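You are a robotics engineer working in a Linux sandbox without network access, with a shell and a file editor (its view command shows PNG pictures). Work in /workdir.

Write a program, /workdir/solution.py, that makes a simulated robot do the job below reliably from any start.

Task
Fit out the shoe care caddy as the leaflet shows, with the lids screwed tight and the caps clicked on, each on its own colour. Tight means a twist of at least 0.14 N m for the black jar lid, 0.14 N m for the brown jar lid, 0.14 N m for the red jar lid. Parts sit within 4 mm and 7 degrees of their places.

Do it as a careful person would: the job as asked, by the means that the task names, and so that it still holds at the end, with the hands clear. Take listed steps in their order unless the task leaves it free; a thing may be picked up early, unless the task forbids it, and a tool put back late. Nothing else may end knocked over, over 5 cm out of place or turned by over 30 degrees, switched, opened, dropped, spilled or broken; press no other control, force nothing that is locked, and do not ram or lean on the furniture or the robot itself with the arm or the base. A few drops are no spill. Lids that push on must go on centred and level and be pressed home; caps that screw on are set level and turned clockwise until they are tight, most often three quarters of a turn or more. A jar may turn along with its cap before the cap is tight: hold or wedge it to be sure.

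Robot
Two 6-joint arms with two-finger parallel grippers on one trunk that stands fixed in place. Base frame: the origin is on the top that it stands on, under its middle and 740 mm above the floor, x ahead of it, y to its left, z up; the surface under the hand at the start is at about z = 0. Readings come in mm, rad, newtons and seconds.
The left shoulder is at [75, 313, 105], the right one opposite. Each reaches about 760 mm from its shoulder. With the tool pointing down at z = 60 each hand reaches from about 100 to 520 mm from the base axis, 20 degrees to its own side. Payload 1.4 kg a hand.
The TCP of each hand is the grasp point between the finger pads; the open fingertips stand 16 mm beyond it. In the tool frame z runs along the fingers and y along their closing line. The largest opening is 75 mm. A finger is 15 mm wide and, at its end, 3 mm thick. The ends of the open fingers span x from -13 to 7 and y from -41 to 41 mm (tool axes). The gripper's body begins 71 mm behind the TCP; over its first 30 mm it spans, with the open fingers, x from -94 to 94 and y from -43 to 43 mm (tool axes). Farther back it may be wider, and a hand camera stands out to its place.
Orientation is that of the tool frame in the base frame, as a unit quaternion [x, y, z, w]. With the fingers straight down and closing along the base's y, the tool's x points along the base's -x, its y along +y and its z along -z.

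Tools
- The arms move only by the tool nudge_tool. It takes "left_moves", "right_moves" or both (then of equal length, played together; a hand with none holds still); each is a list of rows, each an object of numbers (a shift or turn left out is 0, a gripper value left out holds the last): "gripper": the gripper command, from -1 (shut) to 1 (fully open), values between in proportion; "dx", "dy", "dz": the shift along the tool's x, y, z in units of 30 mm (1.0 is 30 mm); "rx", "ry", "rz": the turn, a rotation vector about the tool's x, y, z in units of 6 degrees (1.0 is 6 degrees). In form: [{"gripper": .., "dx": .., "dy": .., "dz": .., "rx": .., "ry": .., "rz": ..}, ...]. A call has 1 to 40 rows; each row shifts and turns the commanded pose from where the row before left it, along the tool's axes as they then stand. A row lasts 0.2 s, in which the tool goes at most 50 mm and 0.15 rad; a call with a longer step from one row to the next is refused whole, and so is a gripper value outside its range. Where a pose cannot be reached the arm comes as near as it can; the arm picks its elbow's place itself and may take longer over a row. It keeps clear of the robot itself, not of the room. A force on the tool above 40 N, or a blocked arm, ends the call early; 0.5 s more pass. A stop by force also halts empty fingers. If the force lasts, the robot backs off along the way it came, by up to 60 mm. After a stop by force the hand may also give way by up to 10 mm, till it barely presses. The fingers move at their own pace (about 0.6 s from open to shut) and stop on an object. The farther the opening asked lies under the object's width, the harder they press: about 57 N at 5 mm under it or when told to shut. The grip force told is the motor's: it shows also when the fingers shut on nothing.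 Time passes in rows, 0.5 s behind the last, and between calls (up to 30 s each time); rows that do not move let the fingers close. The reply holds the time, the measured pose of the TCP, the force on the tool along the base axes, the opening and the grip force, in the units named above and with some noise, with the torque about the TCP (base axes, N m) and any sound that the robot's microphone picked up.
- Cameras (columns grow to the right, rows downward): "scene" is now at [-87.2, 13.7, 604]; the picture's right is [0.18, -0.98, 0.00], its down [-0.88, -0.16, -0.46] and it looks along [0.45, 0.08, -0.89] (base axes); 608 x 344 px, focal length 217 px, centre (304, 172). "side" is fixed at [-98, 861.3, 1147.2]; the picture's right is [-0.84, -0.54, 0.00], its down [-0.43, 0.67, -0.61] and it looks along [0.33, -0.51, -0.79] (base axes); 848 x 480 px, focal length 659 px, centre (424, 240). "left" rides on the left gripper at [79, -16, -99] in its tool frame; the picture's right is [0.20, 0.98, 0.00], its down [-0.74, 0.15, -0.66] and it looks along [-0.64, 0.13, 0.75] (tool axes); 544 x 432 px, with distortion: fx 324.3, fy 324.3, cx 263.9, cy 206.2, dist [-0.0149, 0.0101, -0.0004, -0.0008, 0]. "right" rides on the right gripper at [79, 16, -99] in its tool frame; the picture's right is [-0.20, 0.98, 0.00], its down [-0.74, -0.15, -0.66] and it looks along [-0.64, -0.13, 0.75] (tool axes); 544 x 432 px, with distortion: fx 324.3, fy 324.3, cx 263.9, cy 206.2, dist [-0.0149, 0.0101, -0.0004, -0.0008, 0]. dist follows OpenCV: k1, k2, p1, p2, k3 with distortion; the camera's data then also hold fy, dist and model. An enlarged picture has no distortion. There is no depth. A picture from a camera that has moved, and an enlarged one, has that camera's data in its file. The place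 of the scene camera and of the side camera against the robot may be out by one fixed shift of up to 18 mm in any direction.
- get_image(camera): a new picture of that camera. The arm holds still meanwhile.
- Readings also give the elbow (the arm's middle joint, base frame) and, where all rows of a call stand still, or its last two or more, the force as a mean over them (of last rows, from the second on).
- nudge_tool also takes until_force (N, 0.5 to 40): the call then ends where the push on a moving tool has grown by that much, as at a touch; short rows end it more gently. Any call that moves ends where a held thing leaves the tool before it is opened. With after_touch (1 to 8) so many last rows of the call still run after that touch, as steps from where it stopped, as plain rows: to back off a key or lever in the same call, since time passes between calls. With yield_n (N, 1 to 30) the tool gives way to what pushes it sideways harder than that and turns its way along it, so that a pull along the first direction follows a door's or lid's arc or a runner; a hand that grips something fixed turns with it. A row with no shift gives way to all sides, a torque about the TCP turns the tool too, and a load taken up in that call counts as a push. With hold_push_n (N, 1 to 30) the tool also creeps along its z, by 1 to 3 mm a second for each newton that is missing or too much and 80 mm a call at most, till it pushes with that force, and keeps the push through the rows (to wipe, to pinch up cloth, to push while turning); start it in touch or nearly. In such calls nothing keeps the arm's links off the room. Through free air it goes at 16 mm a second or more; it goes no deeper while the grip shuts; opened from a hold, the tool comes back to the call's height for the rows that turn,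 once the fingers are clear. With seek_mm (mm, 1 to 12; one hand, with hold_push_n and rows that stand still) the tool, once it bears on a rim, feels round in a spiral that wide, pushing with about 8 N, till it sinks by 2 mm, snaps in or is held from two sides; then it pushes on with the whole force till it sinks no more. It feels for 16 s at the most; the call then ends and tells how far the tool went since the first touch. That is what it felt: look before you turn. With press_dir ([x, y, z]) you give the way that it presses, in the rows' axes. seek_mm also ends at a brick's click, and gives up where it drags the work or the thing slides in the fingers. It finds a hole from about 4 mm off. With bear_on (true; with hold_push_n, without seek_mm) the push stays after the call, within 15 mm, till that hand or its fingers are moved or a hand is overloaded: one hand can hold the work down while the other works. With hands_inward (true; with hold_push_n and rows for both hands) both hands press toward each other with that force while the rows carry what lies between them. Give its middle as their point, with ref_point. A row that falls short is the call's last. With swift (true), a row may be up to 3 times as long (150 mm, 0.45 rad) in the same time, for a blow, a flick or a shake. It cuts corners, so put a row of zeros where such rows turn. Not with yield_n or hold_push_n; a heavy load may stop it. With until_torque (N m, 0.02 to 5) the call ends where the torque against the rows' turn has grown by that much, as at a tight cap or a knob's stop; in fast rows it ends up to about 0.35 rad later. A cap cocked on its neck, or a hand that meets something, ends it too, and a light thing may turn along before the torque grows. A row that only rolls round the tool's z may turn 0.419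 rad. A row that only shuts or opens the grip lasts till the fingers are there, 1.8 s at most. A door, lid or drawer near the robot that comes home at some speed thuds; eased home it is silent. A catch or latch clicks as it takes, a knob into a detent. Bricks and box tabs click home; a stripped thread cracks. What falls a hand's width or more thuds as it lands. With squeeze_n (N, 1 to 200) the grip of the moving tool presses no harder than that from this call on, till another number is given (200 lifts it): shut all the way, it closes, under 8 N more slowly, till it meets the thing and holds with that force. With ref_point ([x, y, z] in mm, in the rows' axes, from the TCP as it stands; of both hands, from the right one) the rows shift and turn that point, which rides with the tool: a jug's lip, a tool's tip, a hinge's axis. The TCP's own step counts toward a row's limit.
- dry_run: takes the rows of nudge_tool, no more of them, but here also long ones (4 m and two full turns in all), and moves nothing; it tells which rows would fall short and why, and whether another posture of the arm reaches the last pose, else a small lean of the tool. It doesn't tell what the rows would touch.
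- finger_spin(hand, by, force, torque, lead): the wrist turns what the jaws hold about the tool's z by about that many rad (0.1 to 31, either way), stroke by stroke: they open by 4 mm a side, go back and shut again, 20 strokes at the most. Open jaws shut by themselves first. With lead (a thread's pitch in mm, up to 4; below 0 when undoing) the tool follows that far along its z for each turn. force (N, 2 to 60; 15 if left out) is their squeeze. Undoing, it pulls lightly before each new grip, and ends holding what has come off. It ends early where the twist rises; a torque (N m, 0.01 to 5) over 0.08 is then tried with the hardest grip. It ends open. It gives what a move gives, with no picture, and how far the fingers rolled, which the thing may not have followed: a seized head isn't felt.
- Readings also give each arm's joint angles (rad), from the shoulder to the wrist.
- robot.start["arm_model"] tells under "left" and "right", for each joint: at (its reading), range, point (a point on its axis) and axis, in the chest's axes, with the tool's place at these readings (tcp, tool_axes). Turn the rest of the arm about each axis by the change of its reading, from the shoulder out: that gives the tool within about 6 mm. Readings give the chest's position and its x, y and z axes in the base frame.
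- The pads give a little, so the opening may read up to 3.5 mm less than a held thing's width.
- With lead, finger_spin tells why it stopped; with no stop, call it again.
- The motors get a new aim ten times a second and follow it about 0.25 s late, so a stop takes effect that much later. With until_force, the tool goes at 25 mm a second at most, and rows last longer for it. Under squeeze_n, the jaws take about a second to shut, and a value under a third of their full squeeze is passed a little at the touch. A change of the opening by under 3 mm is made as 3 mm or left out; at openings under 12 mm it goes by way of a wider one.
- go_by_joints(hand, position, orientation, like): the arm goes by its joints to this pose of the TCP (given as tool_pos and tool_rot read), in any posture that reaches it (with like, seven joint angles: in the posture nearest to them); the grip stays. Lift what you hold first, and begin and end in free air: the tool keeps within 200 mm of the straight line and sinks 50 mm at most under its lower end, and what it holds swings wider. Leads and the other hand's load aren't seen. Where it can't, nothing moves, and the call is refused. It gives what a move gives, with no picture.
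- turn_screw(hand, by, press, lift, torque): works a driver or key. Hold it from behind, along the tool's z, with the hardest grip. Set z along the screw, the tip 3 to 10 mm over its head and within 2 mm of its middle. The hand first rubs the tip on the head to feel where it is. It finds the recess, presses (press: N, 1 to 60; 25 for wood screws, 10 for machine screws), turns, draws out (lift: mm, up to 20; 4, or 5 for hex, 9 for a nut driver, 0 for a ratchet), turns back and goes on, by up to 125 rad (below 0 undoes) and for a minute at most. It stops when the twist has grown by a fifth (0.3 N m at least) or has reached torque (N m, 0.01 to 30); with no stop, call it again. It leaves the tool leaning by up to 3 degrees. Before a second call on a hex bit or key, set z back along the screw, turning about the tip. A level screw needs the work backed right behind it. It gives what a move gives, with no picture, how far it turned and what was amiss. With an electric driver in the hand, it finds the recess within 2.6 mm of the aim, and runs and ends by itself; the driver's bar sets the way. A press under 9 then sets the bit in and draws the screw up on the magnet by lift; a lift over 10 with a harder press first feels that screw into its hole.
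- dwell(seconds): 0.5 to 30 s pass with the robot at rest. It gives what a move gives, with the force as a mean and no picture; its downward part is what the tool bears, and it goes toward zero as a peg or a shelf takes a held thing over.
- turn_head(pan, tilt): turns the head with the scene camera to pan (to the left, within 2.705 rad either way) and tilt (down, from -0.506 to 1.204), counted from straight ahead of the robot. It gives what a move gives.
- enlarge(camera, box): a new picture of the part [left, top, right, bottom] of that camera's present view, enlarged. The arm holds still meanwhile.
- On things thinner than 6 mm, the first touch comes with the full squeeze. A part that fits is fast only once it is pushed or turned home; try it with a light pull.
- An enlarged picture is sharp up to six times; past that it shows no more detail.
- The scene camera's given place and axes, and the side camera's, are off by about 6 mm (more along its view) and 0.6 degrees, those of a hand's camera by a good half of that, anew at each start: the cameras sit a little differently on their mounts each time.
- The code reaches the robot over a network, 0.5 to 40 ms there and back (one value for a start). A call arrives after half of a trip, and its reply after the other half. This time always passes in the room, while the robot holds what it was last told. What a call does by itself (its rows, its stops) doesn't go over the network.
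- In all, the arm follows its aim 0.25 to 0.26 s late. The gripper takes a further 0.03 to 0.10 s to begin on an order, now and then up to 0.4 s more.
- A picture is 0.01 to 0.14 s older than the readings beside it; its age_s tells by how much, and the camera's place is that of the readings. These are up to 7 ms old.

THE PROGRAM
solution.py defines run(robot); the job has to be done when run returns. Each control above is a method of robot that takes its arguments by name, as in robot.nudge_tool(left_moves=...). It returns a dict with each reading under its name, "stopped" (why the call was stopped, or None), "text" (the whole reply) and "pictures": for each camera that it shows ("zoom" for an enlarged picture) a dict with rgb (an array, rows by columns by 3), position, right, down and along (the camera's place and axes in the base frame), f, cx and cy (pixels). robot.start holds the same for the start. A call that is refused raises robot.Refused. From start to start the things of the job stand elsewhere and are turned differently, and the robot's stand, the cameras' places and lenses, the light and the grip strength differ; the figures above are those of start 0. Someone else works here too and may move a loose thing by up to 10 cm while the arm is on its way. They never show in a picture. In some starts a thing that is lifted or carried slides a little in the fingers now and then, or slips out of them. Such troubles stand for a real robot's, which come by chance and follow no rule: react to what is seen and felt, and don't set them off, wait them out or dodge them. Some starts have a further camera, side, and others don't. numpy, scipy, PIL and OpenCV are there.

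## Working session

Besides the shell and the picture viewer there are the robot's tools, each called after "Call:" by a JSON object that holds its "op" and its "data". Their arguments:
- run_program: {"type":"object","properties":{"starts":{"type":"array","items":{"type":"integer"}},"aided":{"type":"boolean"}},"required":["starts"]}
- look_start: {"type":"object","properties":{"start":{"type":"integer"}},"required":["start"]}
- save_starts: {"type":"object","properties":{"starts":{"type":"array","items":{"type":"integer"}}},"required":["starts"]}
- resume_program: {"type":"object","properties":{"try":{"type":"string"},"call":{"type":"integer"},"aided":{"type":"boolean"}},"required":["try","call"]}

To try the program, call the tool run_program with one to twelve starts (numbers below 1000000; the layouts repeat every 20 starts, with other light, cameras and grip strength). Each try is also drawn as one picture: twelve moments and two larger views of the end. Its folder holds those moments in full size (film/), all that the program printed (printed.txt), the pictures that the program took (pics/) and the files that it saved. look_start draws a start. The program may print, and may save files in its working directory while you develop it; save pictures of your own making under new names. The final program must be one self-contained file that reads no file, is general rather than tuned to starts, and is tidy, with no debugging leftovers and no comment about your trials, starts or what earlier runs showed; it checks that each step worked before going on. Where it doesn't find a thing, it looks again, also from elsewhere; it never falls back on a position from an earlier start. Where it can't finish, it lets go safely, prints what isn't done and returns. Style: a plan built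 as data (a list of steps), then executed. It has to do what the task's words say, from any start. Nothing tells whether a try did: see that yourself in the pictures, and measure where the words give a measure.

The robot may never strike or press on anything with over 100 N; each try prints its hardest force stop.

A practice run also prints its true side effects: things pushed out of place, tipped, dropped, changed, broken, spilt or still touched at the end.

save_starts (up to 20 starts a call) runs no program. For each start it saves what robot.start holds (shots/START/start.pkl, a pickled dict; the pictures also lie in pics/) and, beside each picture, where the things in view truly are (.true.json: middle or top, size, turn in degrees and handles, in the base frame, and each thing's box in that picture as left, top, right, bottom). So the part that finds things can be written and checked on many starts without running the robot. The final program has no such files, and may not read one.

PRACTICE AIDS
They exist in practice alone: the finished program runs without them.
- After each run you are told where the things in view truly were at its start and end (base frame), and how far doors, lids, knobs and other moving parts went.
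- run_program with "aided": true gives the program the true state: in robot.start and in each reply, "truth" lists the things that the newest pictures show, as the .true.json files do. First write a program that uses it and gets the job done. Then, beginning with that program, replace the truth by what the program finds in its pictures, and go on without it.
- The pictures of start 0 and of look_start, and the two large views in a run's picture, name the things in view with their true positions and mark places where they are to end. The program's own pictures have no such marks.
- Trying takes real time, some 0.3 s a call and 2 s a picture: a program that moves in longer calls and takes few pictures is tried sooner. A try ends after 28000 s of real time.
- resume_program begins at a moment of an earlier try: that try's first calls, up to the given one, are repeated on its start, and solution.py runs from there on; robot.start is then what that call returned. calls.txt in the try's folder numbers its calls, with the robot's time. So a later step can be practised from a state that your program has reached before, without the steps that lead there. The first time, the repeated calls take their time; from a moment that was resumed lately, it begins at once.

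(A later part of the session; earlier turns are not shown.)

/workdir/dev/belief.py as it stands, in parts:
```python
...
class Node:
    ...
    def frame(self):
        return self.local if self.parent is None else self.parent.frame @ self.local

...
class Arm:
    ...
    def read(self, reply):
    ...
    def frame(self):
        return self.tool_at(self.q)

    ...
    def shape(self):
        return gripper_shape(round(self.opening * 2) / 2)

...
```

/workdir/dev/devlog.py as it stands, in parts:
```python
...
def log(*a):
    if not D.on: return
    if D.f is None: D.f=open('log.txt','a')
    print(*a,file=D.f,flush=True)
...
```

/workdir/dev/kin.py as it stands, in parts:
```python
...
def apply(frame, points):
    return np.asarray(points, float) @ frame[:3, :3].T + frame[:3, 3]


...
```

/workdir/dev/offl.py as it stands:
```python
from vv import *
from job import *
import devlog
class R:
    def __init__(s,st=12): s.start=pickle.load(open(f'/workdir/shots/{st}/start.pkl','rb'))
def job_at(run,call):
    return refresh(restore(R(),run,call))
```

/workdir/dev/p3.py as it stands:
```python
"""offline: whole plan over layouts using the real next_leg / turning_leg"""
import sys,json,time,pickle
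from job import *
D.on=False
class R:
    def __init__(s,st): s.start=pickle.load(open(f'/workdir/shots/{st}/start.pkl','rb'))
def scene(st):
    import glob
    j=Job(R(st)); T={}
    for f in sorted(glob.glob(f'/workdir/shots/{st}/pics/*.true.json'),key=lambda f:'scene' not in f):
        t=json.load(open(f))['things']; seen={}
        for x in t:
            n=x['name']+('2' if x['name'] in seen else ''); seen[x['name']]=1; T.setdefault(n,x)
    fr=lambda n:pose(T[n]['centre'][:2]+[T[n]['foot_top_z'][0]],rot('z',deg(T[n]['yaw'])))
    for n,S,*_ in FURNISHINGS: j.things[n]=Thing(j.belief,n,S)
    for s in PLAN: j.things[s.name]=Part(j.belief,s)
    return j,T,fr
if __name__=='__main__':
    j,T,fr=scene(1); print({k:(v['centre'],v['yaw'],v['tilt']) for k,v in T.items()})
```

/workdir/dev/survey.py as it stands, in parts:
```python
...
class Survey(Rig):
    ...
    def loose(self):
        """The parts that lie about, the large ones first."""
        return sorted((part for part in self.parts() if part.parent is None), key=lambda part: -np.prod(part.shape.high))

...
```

Call:
{"op": "run_program", "data": {"starts": [0,4,9,13,14,15,17,18]}}

```text
start 0: the program ran to its end; ended at 120 s after 51 calls; force stops 0; side effects: none; picture: runs/036_start0/film.png
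truly, at the start (base frame, mm): shoe care caddy middle [399.0, 109.0, 25.0], turned 93.0 degrees; slotted divider middle [387.0, 433.0, 29.0], turned -90.0 degrees; slotted divider middle [332.0, 433.0, 29.0], turned -90.0 degrees; handle panel middle [442.0, 433.0, 66.0], turned -90.0 degrees; black dauber middle [265.0, 468.0, 64.0], turned -90.0 degrees; brown dauber middle [265.0, 398.0, 64.0], turned -90.0 degrees; red dauber middle [265.0, 538.0, 64.0], turned -90.0 degrees; shoe horn middle [265.0, 333.0, 64.0], turned -90.0 degrees; black polish jar middle [362.0, -98.0, 31.0], turned -90.0 degrees; brown polish jar middle [363.0, -181.0, 31.0], turned -90.0 degrees; red polish jar middle [381.0, -285.0, 31.0], turned -166.0 degrees; white cleaner bottle middle [464.0, -206.0, 55.0], turned 8.0 degrees; blue gloss bottle middle [448.0, -271.0, 55.0], turned -90.0 degrees; black jar lid middle [264.0, -188.0, 16.0], turned -77.0 degrees; brown jar lid middle [245.0, -287.0, 13.0], turned -87.0 degrees; red jar lid middle [279.0, -99.0, 16.0], turned -90.0 degrees
truly, at the end (base frame, mm): shoe care caddy middle [399.0, 109.0, 25.0], turned 93.0 degrees; slotted divider middle [387.0, 433.0, 29.0], turned -90.0 degrees; slotted divider middle [332.0, 433.0, 29.0], turned -90.0 degrees; handle panel middle [442.0, 433.0, 66.0], turned -90.0 degrees; black dauber middle [265.0, 468.0, 64.0], turned -90.0 degrees; brown dauber middle [265.0, 398.0, 64.0], turned -90.0 degrees; red dauber middle [265.0, 538.0, 64.0], turned -90.0 degrees; shoe horn middle [265.0, 333.0, 64.0], turned -90.0 degrees; black polish jar middle [362.0, -98.0, 31.0], turned -90.0 degrees; brown polish jar middle [363.0, -181.0, 31.0], turned -90.0 degrees; red polish jar middle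 [381.0, -285.0, 31.0], turned -166.0 degrees; white cleaner bottle middle [464.0, -206.0, 55.0], turned 8.0 degrees; blue gloss bottle middle [448.0, -271.0, 55.0], turned -90.0 degrees; black jar lid middle [264.0, -188.0, 16.0], turned -77.0 degrees; brown jar lid middle [245.0, -287.0, 13.0], turned -87.0 degrees; red jar lid middle [279.0, -99.0, 16.0], turned -90.0 degrees

start 4: the program ran to its end; ended at 114 s after 47 calls; force stops 0; side effects: none; picture: runs/036_start4/film.png
truly, at the start (base frame, mm): shoe care caddy middle [281.0, 137.0, 25.0], turned 176.0 degrees; slotted divider middle [387.0, 433.0, 29.0], turned -90.0 degrees; slotted divider middle [332.0, 433.0, 29.0], turned -90.0 degrees; handle panel middle [442.0, 433.0, 66.0], turned -90.0 degrees; black dauber middle [265.0, 468.0, 64.0], turned -90.0 degrees; brown dauber middle [265.0, 398.0, 64.0], turned -90.0 degrees; red dauber middle [265.0, 538.0, 64.0], turned -90.0 degrees; shoe horn middle [265.0, 333.0, 64.0], turned -90.0 degrees; black polish jar middle [358.0, -122.0, 31.0], turned -123.0 degrees; brown polish jar middle [347.0, -195.0, 31.0], turned -90.0 degrees; red polish jar middle [347.0, -278.0, 31.0], turned -90.0 degrees; white cleaner bottle middle [432.0, -225.0, 55.0], turned -90.0 degrees; blue gloss bottle middle [521.0, -307.0, 15.0], turned 89.0 degrees; black jar lid middle [264.0, -195.0, 16.0], turned -90.0 degrees; brown jar lid middle [244.0, -273.0, 16.0], turned 11.0 degrees; red jar lid middle [229.0, -114.0, 16.0], turned 71.0 degrees
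truly, at the end (base frame, mm): shoe care caddy middle [307.0, 64.0, 25.0], turned 176.0 degrees; slotted divider middle [387.0, 433.0, 29.0], turned -90.0 degrees; slotted divider middle [332.0, 433.0, 29.0], turned -90.0 degrees; handle panel middle [442.0, 433.0, 66.0], turned -90.0 degrees; black dauber middle [265.0, 468.0, 64.0], turned -90.0 degrees; brown dauber middle [265.0, 398.0, 64.0], turned -90.0 degrees; red dauber middle [265.0, 538.0, 64.0], turned -90.0 degrees; shoe horn middle [265.0, 333.0, 64.0], turned -90.0 degrees; black polish jar middle [358.0, -122.0, 31.0], turned -123.0 degrees; brown polish jar middle [347.0, -195.0, 31.0], turned -90.0 degrees; red polish jar middle [347.0, -278.0, 31.0], turned -90.0 degrees; white cleaner bottle middle [432.0, -225.0, 55.0], turned -90.0 degrees; blue gloss bottle middle [521.0, -307.0, 15.0], turned 89.0 degrees; black jar lid middle [264.0, -195.0, 16.0], turned -90.0 degrees; brown jar lid middle [244.0, -273.0, 16.0], turned 11.0 degrees; red jar lid middle [229.0, -114.0, 16.0], turned 71.0 degrees

start 9: the program ran to its end; ended at 118 s after 49 calls; force stops 0; side effects: none; picture: runs/036_start9/film.png
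truly, at the start (base frame, mm): shoe care caddy middle [330.0, 59.0, 25.0], turned -177.0 degrees; slotted divider middle [386.0, 441.0, 29.0], turned -89.0 degrees; slotted divider middle [331.0, 440.0, 29.0], turned -89.0 degrees; handle panel middle [441.0, 443.0, 66.0], turned -89.0 degrees; black dauber middle [263.0, 473.0, 64.0], turned -89.0 degrees; brown dauber middle [265.0, 403.0, 64.0], turned -89.0 degrees; red dauber middle [262.0, 543.0, 64.0], turned -89.0 degrees; shoe horn middle [267.0, 338.0, 64.0], turned -89.0 degrees; black polish jar middle [340.0, -115.0, 31.0], turned -89.0 degrees; brown polish jar middle [341.0, -198.0, 31.0], turned -89.0 degrees; red polish jar middle [357.0, -287.0, 31.0], turned -44.0 degrees; white cleaner bottle middle [516.0, -228.0, 15.0], turned 92.0 degrees; blue gloss bottle middle [427.0, -287.0, 55.0], turned -89.0 degrees; black jar lid middle [258.0, -200.0, 16.0], turned -89.0 degrees; brown jar lid middle [259.0, -283.0, 16.0], turned -89.0 degrees; red jar lid middle [242.0, -122.0, 16.0], turned 7.0 degrees
truly, at the end (base frame, mm): shoe care caddy middle [330.0, 59.0, 25.0], turned -177.0 degrees; slotted divider middle [386.0, 441.0, 29.0], turned -89.0 degrees; slotted divider middle [331.0, 440.0, 29.0], turned -89.0 degrees; handle panel middle [441.0, 443.0, 66.0], turned -89.0 degrees; black dauber middle [263.0, 473.0, 64.0], turned -89.0 degrees; brown dauber middle [265.0, 403.0, 64.0], turned -89.0 degrees; red dauber middle [262.0, 543.0, 64.0], turned -89.0 degrees; shoe horn middle [267.0, 338.0, 64.0], turned -89.0 degrees; black polish jar middle [340.0, -115.0, 31.0], turned -89.0 degrees; brown polish jar middle [341.0, -198.0, 31.0], turned -89.0 degrees; red polish jar middle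 [357.0, -287.0, 31.0], turned -44.0 degrees; white cleaner bottle middle [516.0, -228.0, 15.0], turned 92.0 degrees; blue gloss bottle middle [427.0, -287.0, 55.0], turned -89.0 degrees; black jar lid middle [258.0, -200.0, 16.0], turned -89.0 degrees; brown jar lid middle [259.0, -283.0, 16.0], turned -89.0 degrees; red jar lid middle [242.0, -122.0, 16.0], turned 7.0 degrees

start 13: the program ran to its end; ended at 123 s after 51 calls; force stops 0; side effects: none; picture: runs/036_start13/film.png
truly, at the start (base frame, mm): shoe care caddy middle [312.0, 24.0, 25.0], turned -13.0 degrees; slotted divider middle [387.0, 333.0, 29.0], turned -90.0 degrees; slotted divider middle [332.0, 333.0, 29.0], turned -90.0 degrees; handle panel middle [442.0, 333.0, 66.0], turned -90.0 degrees; black dauber middle [265.0, 368.0, 64.0], turned -90.0 degrees; brown dauber middle [265.0, 298.0, 64.0], turned -90.0 degrees; red dauber middle [265.0, 438.0, 64.0], turned -90.0 degrees; shoe horn middle [265.0, 233.0, 64.0], turned -90.0 degrees; black polish jar middle [357.0, -159.0, 28.0], turned 135.0 degrees; brown polish jar middle [347.0, -295.0, 31.0], turned -90.0 degrees; red polish jar middle [483.0, -396.0, 28.0], turned 37.0 degrees; white cleaner bottle middle [432.0, -325.0, 55.0], turned -90.0 degrees; blue gloss bottle middle [404.0, -386.0, 55.0], turned 79.0 degrees; black jar lid middle [225.0, -307.0, 15.0], turned -170.0 degrees; brown jar lid middle [264.0, -378.0, 16.0], turned -90.0 degrees; red jar lid middle [224.0, -199.0, 15.0], turned 5.0 degrees
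truly, at the end (base frame, mm): shoe care caddy middle [312.0, 24.0, 25.0], turned -13.0 degrees; slotted divider middle [387.0, 333.0, 29.0], turned -90.0 degrees; slotted divider middle [332.0, 333.0, 29.0], turned -90.0 degrees; handle panel middle [442.0, 333.0, 66.0], turned -90.0 degrees; black dauber middle [265.0, 368.0, 64.0], turned -90.0 degrees; brown dauber middle [265.0, 298.0, 64.0], turned -90.0 degrees; red dauber middle [265.0, 438.0, 64.0], turned -90.0 degrees; shoe horn middle [265.0, 233.0, 64.0], turned -90.0 degrees; black polish jar middle [357.0, -159.0, 28.0], turned 135.0 degrees; brown polish jar middle [347.0, -295.0, 31.0], turned -90.0 degrees; red polish jar middle [483.0, -396.0, 28.0], turned 37.0 degrees; white cleaner bottle middle [432.0, -325.0, 55.0], turned -90.0 degrees; blue gloss bottle middle [404.0, -386.0, 55.0], turned 79.0 degrees; black jar lid middle [225.0, -307.0, 15.0], turned -170.0 degrees; brown jar lid middle [264.0, -378.0, 16.0], turned -90.0 degrees; red jar lid middle [224.0, -199.0, 15.0], turned 5.0 degrees

start 14: the program ran to its end; ended at 113 s after 47 calls; force stops 0; side effects: none; picture: runs/036_start14/film.png
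truly, at the start (base frame, mm): shoe care caddy middle [259.0, 71.0, 25.0], turned -1.0 degrees; slotted divider middle [390.0, 338.0, 29.0], turned -89.0 degrees; slotted divider middle [335.0, 337.0, 29.0], turned -89.0 degrees; handle panel middle [445.0, 340.0, 66.0], turned -89.0 degrees; black dauber middle [267.0, 371.0, 64.0], turned -89.0 degrees; brown dauber middle [269.0, 301.0, 64.0], turned -89.0 degrees; red dauber middle [266.0, 441.0, 64.0], turned -89.0 degrees; shoe horn middle [270.0, 236.0, 64.0], turned -89.0 degrees; black polish jar middle [331.0, -218.0, 31.0], turned -90.0 degrees; brown polish jar middle [330.0, -301.0, 31.0], turned -90.0 degrees; red polish jar middle [330.0, -384.0, 31.0], turned -90.0 degrees; white cleaner bottle middle [448.0, -342.0, 55.0], turned 85.0 degrees; blue gloss bottle middle [470.0, -423.0, 47.0], turned -92.0 degrees; black jar lid middle [247.0, -301.0, 16.0], turned -90.0 degrees; brown jar lid middle [250.0, -374.0, 16.0], turned 86.0 degrees; red jar lid middle [217.0, -200.0, 15.0], turned -137.0 degrees
truly, at the end (base frame, mm): shoe care caddy middle [259.0, 71.0, 25.0], turned -1.0 degrees; slotted divider middle [390.0, 338.0, 29.0], turned -89.0 degrees; slotted divider middle [335.0, 337.0, 29.0], turned -89.0 degrees; handle panel middle [445.0, 340.0, 66.0], turned -89.0 degrees; black dauber middle [267.0, 371.0, 64.0], turned -89.0 degrees; brown dauber middle [269.0, 301.0, 64.0], turned -89.0 degrees; red dauber middle [266.0, 441.0, 64.0], turned -89.0 degrees; shoe horn middle [270.0, 236.0, 64.0], turned -89.0 degrees; black polish jar middle [331.0, -218.0, 31.0], turned -90.0 degrees; brown polish jar middle [330.0, -301.0, 31.0], turned -90.0 degrees; red polish jar middle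 [330.0, -384.0, 31.0], turned -90.0 degrees; white cleaner bottle middle [448.0, -342.0, 55.0], turned 85.0 degrees; blue gloss bottle middle [470.0, -423.0, 47.0], turned -92.0 degrees; black jar lid middle [247.0, -301.0, 16.0], turned -90.0 degrees; brown jar lid middle [250.0, -374.0, 16.0], turned 86.0 degrees; red jar lid middle [217.0, -200.0, 15.0], turned -137.0 degrees

start 15: the program ran to its end; ended at 125 s after 51 calls; force stops 0; side effects: none; picture: runs/036_start15/film.png
truly, at the start (base frame, mm): shoe care caddy middle [253.0, 68.0, 25.0], turned 177.0 degrees; slotted divider middle [390.0, 340.0, 29.0], turned -88.0 degrees; slotted divider middle [335.0, 338.0, 29.0], turned -88.0 degrees; handle panel middle [445.0, 342.0, 66.0], turned -88.0 degrees; black dauber middle [267.0, 371.0, 64.0], turned -88.0 degrees; brown dauber middle [269.0, 301.0, 64.0], turned -88.0 degrees; red dauber middle [265.0, 441.0, 64.0], turned -88.0 degrees; shoe horn middle [272.0, 236.0, 64.0], turned -88.0 degrees; black polish jar middle [336.0, -197.0, 31.0], turned -87.0 degrees; brown polish jar middle [359.0, -291.0, 31.0], turned -61.0 degrees; red polish jar middle [345.0, -363.0, 31.0], turned -87.0 degrees; white cleaner bottle middle [427.0, -305.0, 55.0], turned -87.0 degrees; blue gloss bottle middle [443.0, -358.0, 55.0], turned 122.0 degrees; black jar lid middle [217.0, -291.0, 15.0], turned -163.0 degrees; brown jar lid middle [272.0, -392.0, 16.0], turned -4.0 degrees; red jar lid middle [233.0, -197.0, 16.0], turned -151.0 degrees
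truly, at the end (base frame, mm): shoe care caddy middle [253.0, 68.0, 25.0], turned 177.0 degrees; slotted divider middle [390.0, 340.0, 29.0], turned -88.0 degrees; slotted divider middle [335.0, 338.0, 29.0], turned -88.0 degrees; handle panel middle [445.0, 342.0, 66.0], turned -88.0 degrees; black dauber middle [267.0, 371.0, 64.0], turned -88.0 degrees; brown dauber middle [269.0, 301.0, 64.0], turned -88.0 degrees; red dauber middle [265.0, 441.0, 64.0], turned -88.0 degrees; shoe horn middle [272.0, 236.0, 64.0], turned -88.0 degrees; black polish jar middle [336.0, -197.0, 31.0], turned -87.0 degrees; brown polish jar middle [359.0, -291.0, 31.0], turned -61.0 degrees; red polish jar middle [345.0, -363.0, 31.0], turned -87.0 degrees; white cleaner bottle middle [427.0, -305.0, 55.0], turned -87.0 degrees; blue gloss bottle middle [443.0, -358.0, 55.0], turned 122.0 degrees; black jar lid middle [217.0, -291.0, 15.0], turned -163.0 degrees; brown jar lid middle [272.0, -392.0, 16.0], turned -4.0 degrees; red jar lid middle [233.0, -197.0, 16.0], turned -151.0 degrees

start 17: the program ran to its end; ended at 113 s after 47 calls; force stops 0; side effects: none; picture: runs/036_start17/film.png
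truly, at the start (base frame, mm): shoe care caddy middle [306.0, 92.0, 25.0], turned 166.0 degrees; slotted divider middle [403.0, 421.0, 29.0], turned -96.0 degrees; slotted divider middle [349.0, 427.0, 29.0], turned -96.0 degrees; handle panel middle [458.0, 415.0, 66.0], turned -96.0 degrees; black dauber middle [286.0, 469.0, 64.0], turned -96.0 degrees; brown dauber middle [278.0, 400.0, 64.0], turned -96.0 degrees; red dauber middle [294.0, 539.0, 64.0], turned -96.0 degrees; shoe horn middle [271.0, 335.0, 64.0], turned -96.0 degrees; black polish jar middle [347.0, -112.0, 31.0], turned -90.0 degrees; brown polish jar middle [347.0, -195.0, 31.0], turned -90.0 degrees; red polish jar middle [347.0, -278.0, 31.0], turned -90.0 degrees; white cleaner bottle middle [514.0, -216.0, 15.0], turned 90.0 degrees; blue gloss bottle middle [406.0, -281.0, 55.0], turned 33.0 degrees; black jar lid middle [267.0, -228.0, 16.0], turned -38.0 degrees; brown jar lid middle [240.0, -310.0, 13.0], turned 97.0 degrees; red jar lid middle [264.0, -112.0, 16.0], turned -90.0 degrees
truly, at the end (base frame, mm): shoe care caddy middle [306.0, 92.0, 25.0], turned 166.0 degrees; slotted divider middle [403.0, 421.0, 29.0], turned -96.0 degrees; slotted divider middle [349.0, 427.0, 29.0], turned -96.0 degrees; handle panel middle [458.0, 415.0, 66.0], turned -96.0 degrees; black dauber middle [286.0, 469.0, 64.0], turned -96.0 degrees; brown dauber middle [278.0, 400.0, 64.0], turned -96.0 degrees; red dauber middle [294.0, 539.0, 64.0], turned -96.0 degrees; shoe horn middle [271.0, 335.0, 64.0], turned -96.0 degrees; black polish jar middle [347.0, -112.0, 31.0], turned -90.0 degrees; brown polish jar middle [347.0, -195.0, 31.0], turned -90.0 degrees; red polish jar middle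 [347.0, -278.0, 31.0], turned -90.0 degrees; white cleaner bottle middle [514.0, -216.0, 15.0], turned 90.0 degrees; blue gloss bottle middle [406.0, -281.0, 55.0], turned 33.0 degrees; black jar lid middle [267.0, -228.0, 16.0], turned -38.0 degrees; brown jar lid middle [240.0, -310.0, 13.0], turned 97.0 degrees; red jar lid middle [264.0, -112.0, 16.0], turned -90.0 degrees

start 18: the program ran to its end; ended at 117 s after 47 calls; force stops 0; side effects: none; picture: runs/036_start18/film.png
truly, at the start (base frame, mm): shoe care caddy middle [279.0, 155.0, 25.0], turned -92.0 degrees; slotted divider middle [337.0, 483.0, 29.0], turned -90.0 degrees; slotted divider middle [282.0, 483.0, 29.0], turned -90.0 degrees; handle panel middle [392.0, 483.0, 66.0], turned -90.0 degrees; black dauber middle [215.0, 518.0, 64.0], turned -90.0 degrees; brown dauber middle [215.0, 448.0, 64.0], turned -90.0 degrees; red dauber middle [215.0, 588.0, 64.0], turned -90.0 degrees; shoe horn middle [215.0, 383.0, 64.0], turned -90.0 degrees; black polish jar middle [305.0, -45.0, 31.0], turned -163.0 degrees; brown polish jar middle [297.0, -145.0, 31.0], turned -90.0 degrees; red polish jar middle [297.0, -228.0, 31.0], turned -90.0 degrees; white cleaner bottle middle [382.0, -175.0, 55.0], turned -90.0 degrees; blue gloss bottle middle [469.0, -277.0, 15.0], turned 88.0 degrees; black jar lid middle [169.0, -146.0, 14.0], turned 178.0 degrees; brown jar lid middle [197.0, -228.0, 16.0], turned -44.0 degrees; red jar lid middle [214.0, -62.0, 16.0], turned -90.0 degrees
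truly, at the end (base frame, mm): shoe care caddy middle [279.0, 155.0, 25.0], turned -92.0 degrees; slotted divider middle [337.0, 483.0, 29.0], turned -90.0 degrees; slotted divider middle [282.0, 483.0, 29.0], turned -90.0 degrees; handle panel middle [392.0, 483.0, 66.0], turned -90.0 degrees; black dauber middle [215.0, 518.0, 64.0], turned -90.0 degrees; brown dauber middle [215.0, 448.0, 64.0], turned -90.0 degrees; red dauber middle [215.0, 588.0, 64.0], turned -90.0 degrees; shoe horn middle [215.0, 383.0, 64.0], turned -90.0 degrees; black polish jar middle [305.0, -45.0, 31.0], turned -163.0 degrees; brown polish jar middle [297.0, -145.0, 31.0], turned -90.0 degrees; red polish jar middle [297.0, -228.0, 31.0], turned -90.0 degrees; white cleaner bottle middle [382.0, -175.0, 55.0], turned -90.0 degrees; blue gloss bottle middle [469.0, -277.0, 15.0], turned 88.0 degrees; black jar lid middle [169.0, -146.0, 14.0], turned 178.0 degrees; brown jar lid middle [197.0, -228.0, 16.0], turned -44.0 degrees; red jar lid middle [214.0, -62.0, 16.0], turned -90.0 degrees
```

```bash
cd /workdir/dev; grep -h ^rss ../runs/036*/log.txt | tr '\n' ' '; cat > s9.py <<'EOF'
import sys,glob,re
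from offl import *
from p3 import scene
for d in sorted(glob.glob(f'/workdir/runs/{sys.argv[1]}_*')):
    st=int(d.split('start')[-1]); ck=min(int(f.split('/')[-1][:-4]) for f in glob.glob(d+'/ck/*.pkl'))
    j=job_at(d.split('/')[-1]+'/../'+d.split('/')[-1],ck); _,T,fr=scene(st%20)
    E=[]
    for p in j.loose():
        k=[n for n in T if n.startswith(p.step.colour) and n.endswith(p.name.split()[1])]
        m=apply(p.frame,p.shape.middle); tilt=np.degrees(np.arccos(p.frame[2,2]))
        if k: E.append((p,m-T[k[0]]['centre'],tilt,T[k[0]]['tilt']))
        else: E.append((p,None,tilt,m))
    med=np.median([e[1] for e in E if e[1] is not None],0)*[1,1,0]
    out=[]
    for p,e,t,tt in E:
        if not p.known: out.append(p.name+' MISSING')
        elif e is None: out.append(f'{p.name} {tt.round()} t{t:.0f}')
        elif np.abs(e-med).max()>3 or abs(t-tt)>3: out.append(f'{p.name} err {(e-med).round()} tilt {t:.0f}/{tt}')
    L=open(d+'/log.txt').read()
    print(st,med.round(),out,re.findall(r'doubted (\w+ \w+)',L),re.findall(r'cpu=\d+ wall=\d+',L)[-1])
EOF
OMP_NUM_THREADS=1 python s9.py 036; grep -h ^furn ../runs/036*/log.txt | grep -E 'caddy|rack' | sed -E 's/np.float64//g; s/array//g; s/ +/ /g' | cut -c1-100
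```

```text
rss 157 rss 153 rss 152 rss 152 rss 152 rss 151 rss 153 rss 156 0 [-15.  -6.  -0.] ['brown lid err [-4.  0.  2.] tilt 13/14', 'white cap [ 456. -145.   21.] t0', 'blue cap [ 406. -115.   20.] t0'] [] cpu=51 wall=278
13 [-7. -4. -0.] ['blue bottle err [ 21. -15. -30.] tilt 99/0', 'red lid err [-3.  0.  5.] tilt 30/17', 'white cap [ 459. -250.   21.] t1', 'blue cap [ 509. -228.   12.] t0'] [] cpu=54 wall=276
14 [ 9.  6. -0.] ['black jar err [-3.  1. -0.] tilt 0/0', 'white bottle err [1. 4. 0.] tilt 0/0', 'red lid err [-5. -1.  2.] tilt 21/17', 'white cap [ 504. -176.   12.] t0', 'blue cap [441. -58.  12.] t0'] [] cpu=47 wall=266
15 [13. 18.  0.] ['black jar err [-6. -1.  0.] tilt 0/0', 'red jar err [ 4. -0.  0.] tilt 0/0', 'white bottle err [1. 4. 0.] tilt 0/0', 'blue bottle err [ 4.  5. -0.] tilt 0/0', 'black lid err [-1. -8.  1.] tilt 18/18', 'brown lid err [-0.  1. 10.] tilt 38/0', 'red lid err [-8. -7.  0.] tilt 2/0', 'white cap [ 502. -251.   12.] t0', 'blue cap [452. -11.  12.] t0'] [] cpu=52 wall=290
17 [ 0.  3. -0.] ['white bottle err [-1.  4.  4.] tilt 95/90', 'brown lid err [-4.  3.  8.] tilt 22/14', 'white cap [ 535. -141.   12.] t0', 'blue cap [460. -92.  21.] t2'] [] cpu=47 wall=249
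18 [-1.  1. -0.] ['blue bottle err [1. 4. 0.] tilt 90/90', 'brown lid err [-4.  2.  5.] tilt 29/0', 'white cap [410.  19.  13.] t0', 'blue cap [ 383. -107.   20.] t0'] [] cpu=56 wall=276
4 [-2.  4. -0.] ['blue bottle err [2. 6. 0.] tilt 90/90', 'brown lid err [-0. -2.  5.] tilt 14/0', 'red lid err [-2. -2. -2.] tilt 4/0', 'white cap [491. -96.  12.] t0', 'blue cap [ 462. -170.   20.] t2'] [] cpu=50 wall=269
9 [ 8.  7. -0.] ['black jar err [-3.  0.  0.] tilt 0/0', 'white bottle err [0. 6. 0.] tilt 90/90', 'white cap [ 533. -154.   15.] t90', 'blue cap [ 421. -187.   20.] t0'] [] cpu=51 wall=273
furnishing caddy [(0.36, ([400., 110.])), (0.36, ([400., 110.])), (0.36, ([400., 110.])), (0.23, ([3
furnishing rack [(0.72, ([448., 429.])), (0.72, ([448., 429.])), (0.72, ([448., 429.]))]
furnishing caddy [(0.33, ([313., 21.])), (0.33, ([313., 21.])), (0.32, ([313., 21.])), (0.38, ([325.
furnishing rack [(0.73, ([457., 336.])), (0.73, ([457., 337.])), (0.73, ([457., 336.]))]
furnishing caddy [(0.58, ([259., 59.])), (0.29, ([257., 51.])), (0.59, ([259., 59.])), (0.3, ([257.,
furnishing rack [(0.75, ([449., 330.])), (0.75, ([449., 330.])), (0.75, ([449., 330.]))]
furnishing caddy [(0.33, ([262., 56.])), (0.47, ([262., 56.])), (0.25, ([251., 39.])), (0.46, ([262.
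furnishing rack [(0.67, ([454., 333.])), (0.67, ([454., 333.])), (0.67, ([454., 333.]))]
furnishing caddy [(0.74, ([309., 100.])), (0.74, ([309., 100.])), (0.74, ([309., 100.])), (0.39, ([3
furnishing rack [(0.71, ([460., 425.])), (0.71, ([460., 425.])), (0.71, ([460., 425.]))]
furnishing caddy [(0.23, ([273., 153.])), (0.18, ([325., 75.])), (0.18, ([326., 75.])), (0.55, ([276
furnishing rack [(0.82, ([387., 488.])), (0.82, ([387., 488.])), (0.82, ([387., 488.]))]
furnishing caddy [(0.57, ([288., 128.])), (0.32, ([288., 128.])), (0.32, ([288., 128.])), (0.29, ([2
furnishing rack [(0.78, ([447., 427.])), (0.78, ([447., 427.])), (0.78, ([447., 427.]))]
furnishing caddy [(0.28, ([344., 63.])), (0.28, ([344., 63.])), (0.28, ([344., 63.])), (0.42, ([343.
furnishing rack [(0.74, ([455., 452.])), (0.74, ([455., 453.])), (0.74, ([455., 452.]))]
```

```bash
cd /workdir/dev; W=230 ./lg 036_start13 | grep -E 'caddy|blue bottle' | sed -E 's/np.float64//g; s/array//g' | head -60; python vv.py 036_start13 "[4,-10]" 2 1.0
```

```text
 fit v4 caddy: share 0.43 n 1595 blur 9.5 d [-4.2 6.51 10.94] [-0.02 0.64 -3.35] chi 1.7
 fit v4 caddy: share 0.43 n 1595 blur 9.4 d [-0. -0.01 10.92] [-0.05 0.64 0.] chi 1.4
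 fit v4 caddy: share 0.43 n 1595 blur 9.6 d [-12.04 -17.15 11.03] [-0.15 0.66 16.64] chi 4.6
 fit v4 caddy: share 0.43 n 1595 blur 9.4 d [0. -0.03 10.92] [-0.04 0.63 0.02] chi 1.4
 fit v4 caddy: share 0.46 n 1601 blur 9.6 d [-11.56 -43.49 11.29] [-0.16 0.7 -3.36] chi 4.1
 fit v4 caddy: share 0.43 n 1595 blur 9.4 d [-0.07 -0.08 10.89] [-0.06 0.63 0.02] chi 1.4
 fit v4 caddy: share 0.51 n 1598 blur 9.5 d [14.44 2.26 -16.05] [0.05 0.03 -3.27] chi 2.3
 fit v4 caddy: share 0.52 n 1601 blur 9.3 d [0. 0. -16.05] [0.05 0.04 0.] chi 1.7
 fit v4 caddy: share 0.53 n 1612 blur 9.5 d [18.7 28.99 -16.12] [0.1 0.02 16.73] chi 5.4
 fit v4 caddy: share 0.51 n 1595 blur 9.3 d [-0.1 -0.07 -16.02] [0.04 0.05 0.] chi 1.7
 fit v4 caddy: share 0.53 n 1621 blur 9.6 d [21.9 52.38 -16.06] [0.17 0.02 -3.25] chi 5.2
 fit v4 caddy: share 0.51 n 1592 blur 9.3 d [-0.06 -0.09 -16.03] [0.03 0.05 -0.02] chi 1.7
furnishing caddy [(0.33, ([313., 21.])), (0.33, ([313., 21.])), (0.32, ([313., 21.])), (0.38, ([325., 28.])), (0.38, ([325., 28.])), (0.38, ([325., 28.]))]
 fit v4 caddy: share 0.52 n 1602 blur 9.3 d [0. -0. -16.05] [0.05 0.04 -0.] chi 1.7
 fit v10 blue bottle: share 0.67 n 154 blur 5.3 d [-4.96 1.15 0.05] [0.02 0.04 -0.04] chi 0.9
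 fit v10 blue bottle: share 0.70 n 154 blur 5.3 d [-0.21 -0.02 0.14] [0.01 0.04 0.] chi 0.3
 spot blue bottle 0.50 [416.85 -386.88 8.14] [-0. 0. 1.]
 fit v10 blue bottle: share 0.32 n 110 blur 9.0 d [-5.29 4.79 -2.69] [-8.34 -18.97 0.06] chi 3.7
 spot blue bottle 0.01 [472.71 -203.21 5.31] [0.32 -0.14 0.94]
 fit v10 blue bottle: share 0.44 n 152 blur 5.5 d [17.19 -15.56 0.44] [-0.01 0.03 -0.01] chi 3.8
 fit v10 blue bottle: share 0.70 n 154 blur 5.4 d [21.18 -14.99 0.6] [-0.01 0.05 0.05] chi 4.3
 spot blue bottle 0.50 [416.39 -386.55 8.6] [-0. -0. 1.]
 fit v10 blue bottle: share 0.75 n 115 blur 7.2 d [2.23 -0.73 -3.58] [-10.03 -6.8 -0.04] chi 1.8
 fit v10 blue bottle: share 0.77 n 106 blur 7.6 d [0.21 -1.71 4.1] [15.15 0.07 -0.] chi 2.2
 spot blue bottle 0.57 [406.92 -379.2 21.69] [0.01 1. -0.09]
 fit v10 blue bottle: share 0.78 n 102 blur 7.5 d [-7.38 -0.23 3.58] [5.4 8.21 0.03] chi 1.8
 fit v10 blue bottle: share 0.78 n 103 blur 7.7 d [-0.14 -0.41 -4.66] [3.28 0.06 0.01] chi 0.9
 spot blue bottle 0.57 [402.25 -375.82 28.31] [0.01 0.99 -0.15]
 fit v10 blue bottle: share 0.60 n 130 blur 7.8 d [-3.41 -0.01 -2.57] [0. 8.12 -0.] chi 1.2
 fit v10 blue bottle: share 0.60 n 130 blur 8.1 d [-0.16 -0.05 -0.11] [-0. 0.1 -0.] chi 0.1
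 spot blue bottle 0.36 [467.65 -424.57 23.05] [-0. 1. 0.]
 fit v10 blue bottle: share 0.54 n 112 blur 5.4 d [5.95 8.66 -0.12] [0. 0.02 0.05] chi 1.7
 fit v10 blue bottle: share 0.54 n 112 blur 5.4 d [0.17 0.14 0.04] [0.01 0.02 0.] chi 0.2
 spot blue bottle 0.31 [408.14 -380.8 101.96] [0. -0. -1.]
 fit v10 blue bottle: share 0.55 n 112 blur 5.5 d [20.8 20.78 -0.46] [-0.02 0.02 0.04] chi 4.8
 fit v10 blue bottle: share 0.55 n 112 blur 5.4 d [0.91 0.71 0.04] [0.01 0.02 0.] chi 0.2
 spot blue bottle 0.33 [403.73 -377.5 101.96] [0. -0. -1.]
 fit v10 blue bottle: share 0.27 n 109 blur 5.0 d [-4.43 -8.71 0.12] [0.01 0. -0.11] chi 1.6
 spot blue bottle 0.08 [449.57 -191.29 101.88] [0. -0. -1.]
 fit v10 blue bottle: share 0.80 n 94 blur 7.8 d [0.01 -0.6 -3.13] [0.51 0.23 0.] chi 0.5
 fit v11 caddy: share 0.64 n 205 blur 1.6 d [0.87 1.13 0.17] [-0.07 -0.17 0.05] chi 2.0
 fit v12 caddy: share 0.86 n 1062 blur 11.3 d [-0.17 -8.56 -0.35] [-0.69 -0.18 0.14] chi 2.0
 fit v13 caddy: share 0.76 n 999 blur 2.4 d [-0.11 0.88 -1.04] [0.07 0.07 0.24] chi 1.1
 fit v14 caddy: share 0.97 n 36 blur 47.7 d [-28.34 7.35 5.72] [0.34 -1.07 5.23] chi 1.1
 fit v15 caddy: share 0.89 n 871 blur 41.1 d [-16.63 14.15 4.15] [2.05 0.44 5.09] chi 1.2
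 fit v16 caddy: share 0.85 n 1074 blur 3.0 d [-0.19 3.05 -0.07] [0.32 0.53 0.05] chi 1.9
 fit v18 blue bottle: share 0.38 n 92 blur 0.5 d [-0. -0.04 0.22] [0.06 -0. -0.] chi 0.2
 fit v18 blue bottle: share 0.63 n 89 blur 7.0 d [-0.73 0.11 0.23] [-0.29 2.64 -0.] chi 0.9
thing caddy True [309.5 22.18 -0.08] [-0. 0. 1.]
thing blue bottle True [379.51 -379. 32.04] [0.01 0.99 -0.16]
```

View /workdir/pics/m.png

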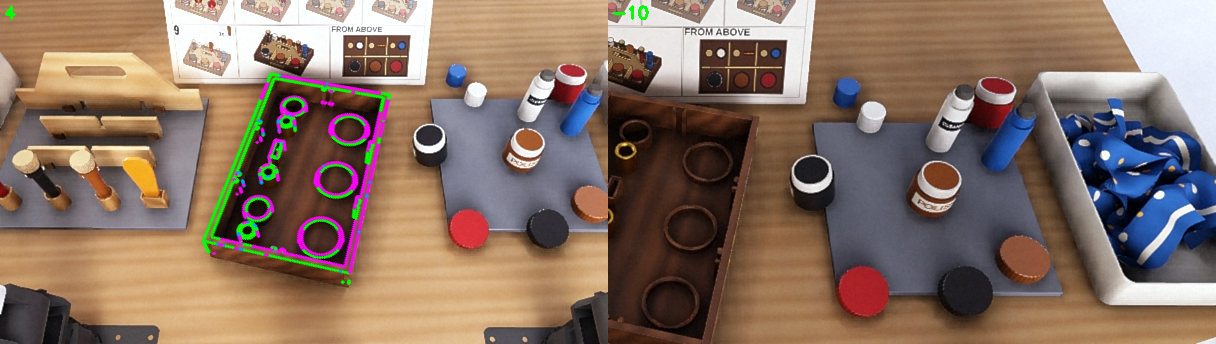

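```bash
cd /workdir/dev; python vv.py 036_start13 "[17,18]" 2 1.1; cat mock.py | head -40
```

```text
from dbg import *
import devlog
from survey import *
import h6,g6
class Mock:
    def __init__(s,st):
        s.L=load(f'005_start{st}'); s.start=pickle.load(open(f'/workdir/shots/{st}/start.pkl','rb')); s.r=dict(s.start)
    def nudge_tool(s,**k):
        for h in SIDE:
            T=pose(s.r[h+'_tool_pos'],Rotation.from_quat(s.r[h+'_tool_rot']).as_matrix())
            for row in k.get(h+'_moves',[]): T=nudged(T,np.array([row.get(n,0) for n in 'dx dy dz rx ry rz'.split()])*np.repeat([30,deg(6)],3))
            s.r[h+'_tool_pos']=T[:3,3]; s.r[h+'_tool_rot']=Rotation.from_matrix(T[:3,:3]).as_quat()
        return s.r
    def turn_head(s,**k): return s.r
    def get_image(s,camera): return {'pictures':{'scene':s.L[0]}}
    def enlarge(s,camera,box):
        w=s.L[0]; z=608/(box[2]-box[0]); f=w['f']*z; cx=(w['cx']-box[0])*z; cy=(w['cy']-box[1])*z
        out=None
        def warp(p):
            k=p['f']/f; M=np.array([[k,0,p['cx']-0.5-k*(cx-0.5)],[0,k,p['cy']-0.5-k*(cy-0.5)]])
            fl=cv2.INTER_CUBIC|cv2.WARP_INVERSE_MAP
            return cv2.warpAffine(p['rgb'],M,(608,344),flags=fl),cv2.warpAffine(np.ones((344,608),np.uint8),M,(608,344),flags=cv2.INTER_NEAREST|cv2.WARP_INVERSE_MAP)>0
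        out=warp(w)[0].astype(np.float32)
        for im,m in sorted((warp(p) for p in s.L[1:4]),key=lambda e:e[1].sum()):
            m=cv2.erode(m.astype(np.uint8),np.ones((5,5)))>0
            if m.sum()>100: out[m]=im[m]*(np.median(out[m],0)/np.median(im[m],0))
        return {'pictures':{'zoom':{**w,'rgb':out.clip(0,255).astype(np.uint8),'f':f,'cx':cx,'cy':cy}}}
if __name__=='__main__':
    import shutil
    for st in eval(sys.argv[1]):
        d=f'/workdir/runs/m{st}_'; shutil.rmtree(d,ignore_errors=True); os.makedirs(d); os.chdir(d); D.f=None; D.views=0
        m=Mock(st); s=Survey(m); s.calibrate=lambda arm:None; t0=time.process_time(); s.survey()
        cam,T=g6.headcal(m.L); out=[]
        for n,t in s.things.items():
            k=[x for x in T if x.split()[0]==n.split()[0] and x.split()[-1]==n.split()[-1]] if n!='caddy' else ['shoe care caddy']
            if not t.known: out.append(f'MISSING {n}')
            elif k:
                e=apply(cam@inv(s.head.frame)@t.frame,t.shape.middle)-T[k[0]]['centre']
                if np.linalg.norm(e)>7: out.append(f'{n} {e.round()}')
        print(st,f'{time.process_time()-t0:.0f}s',D.views,out,flush=True)
```

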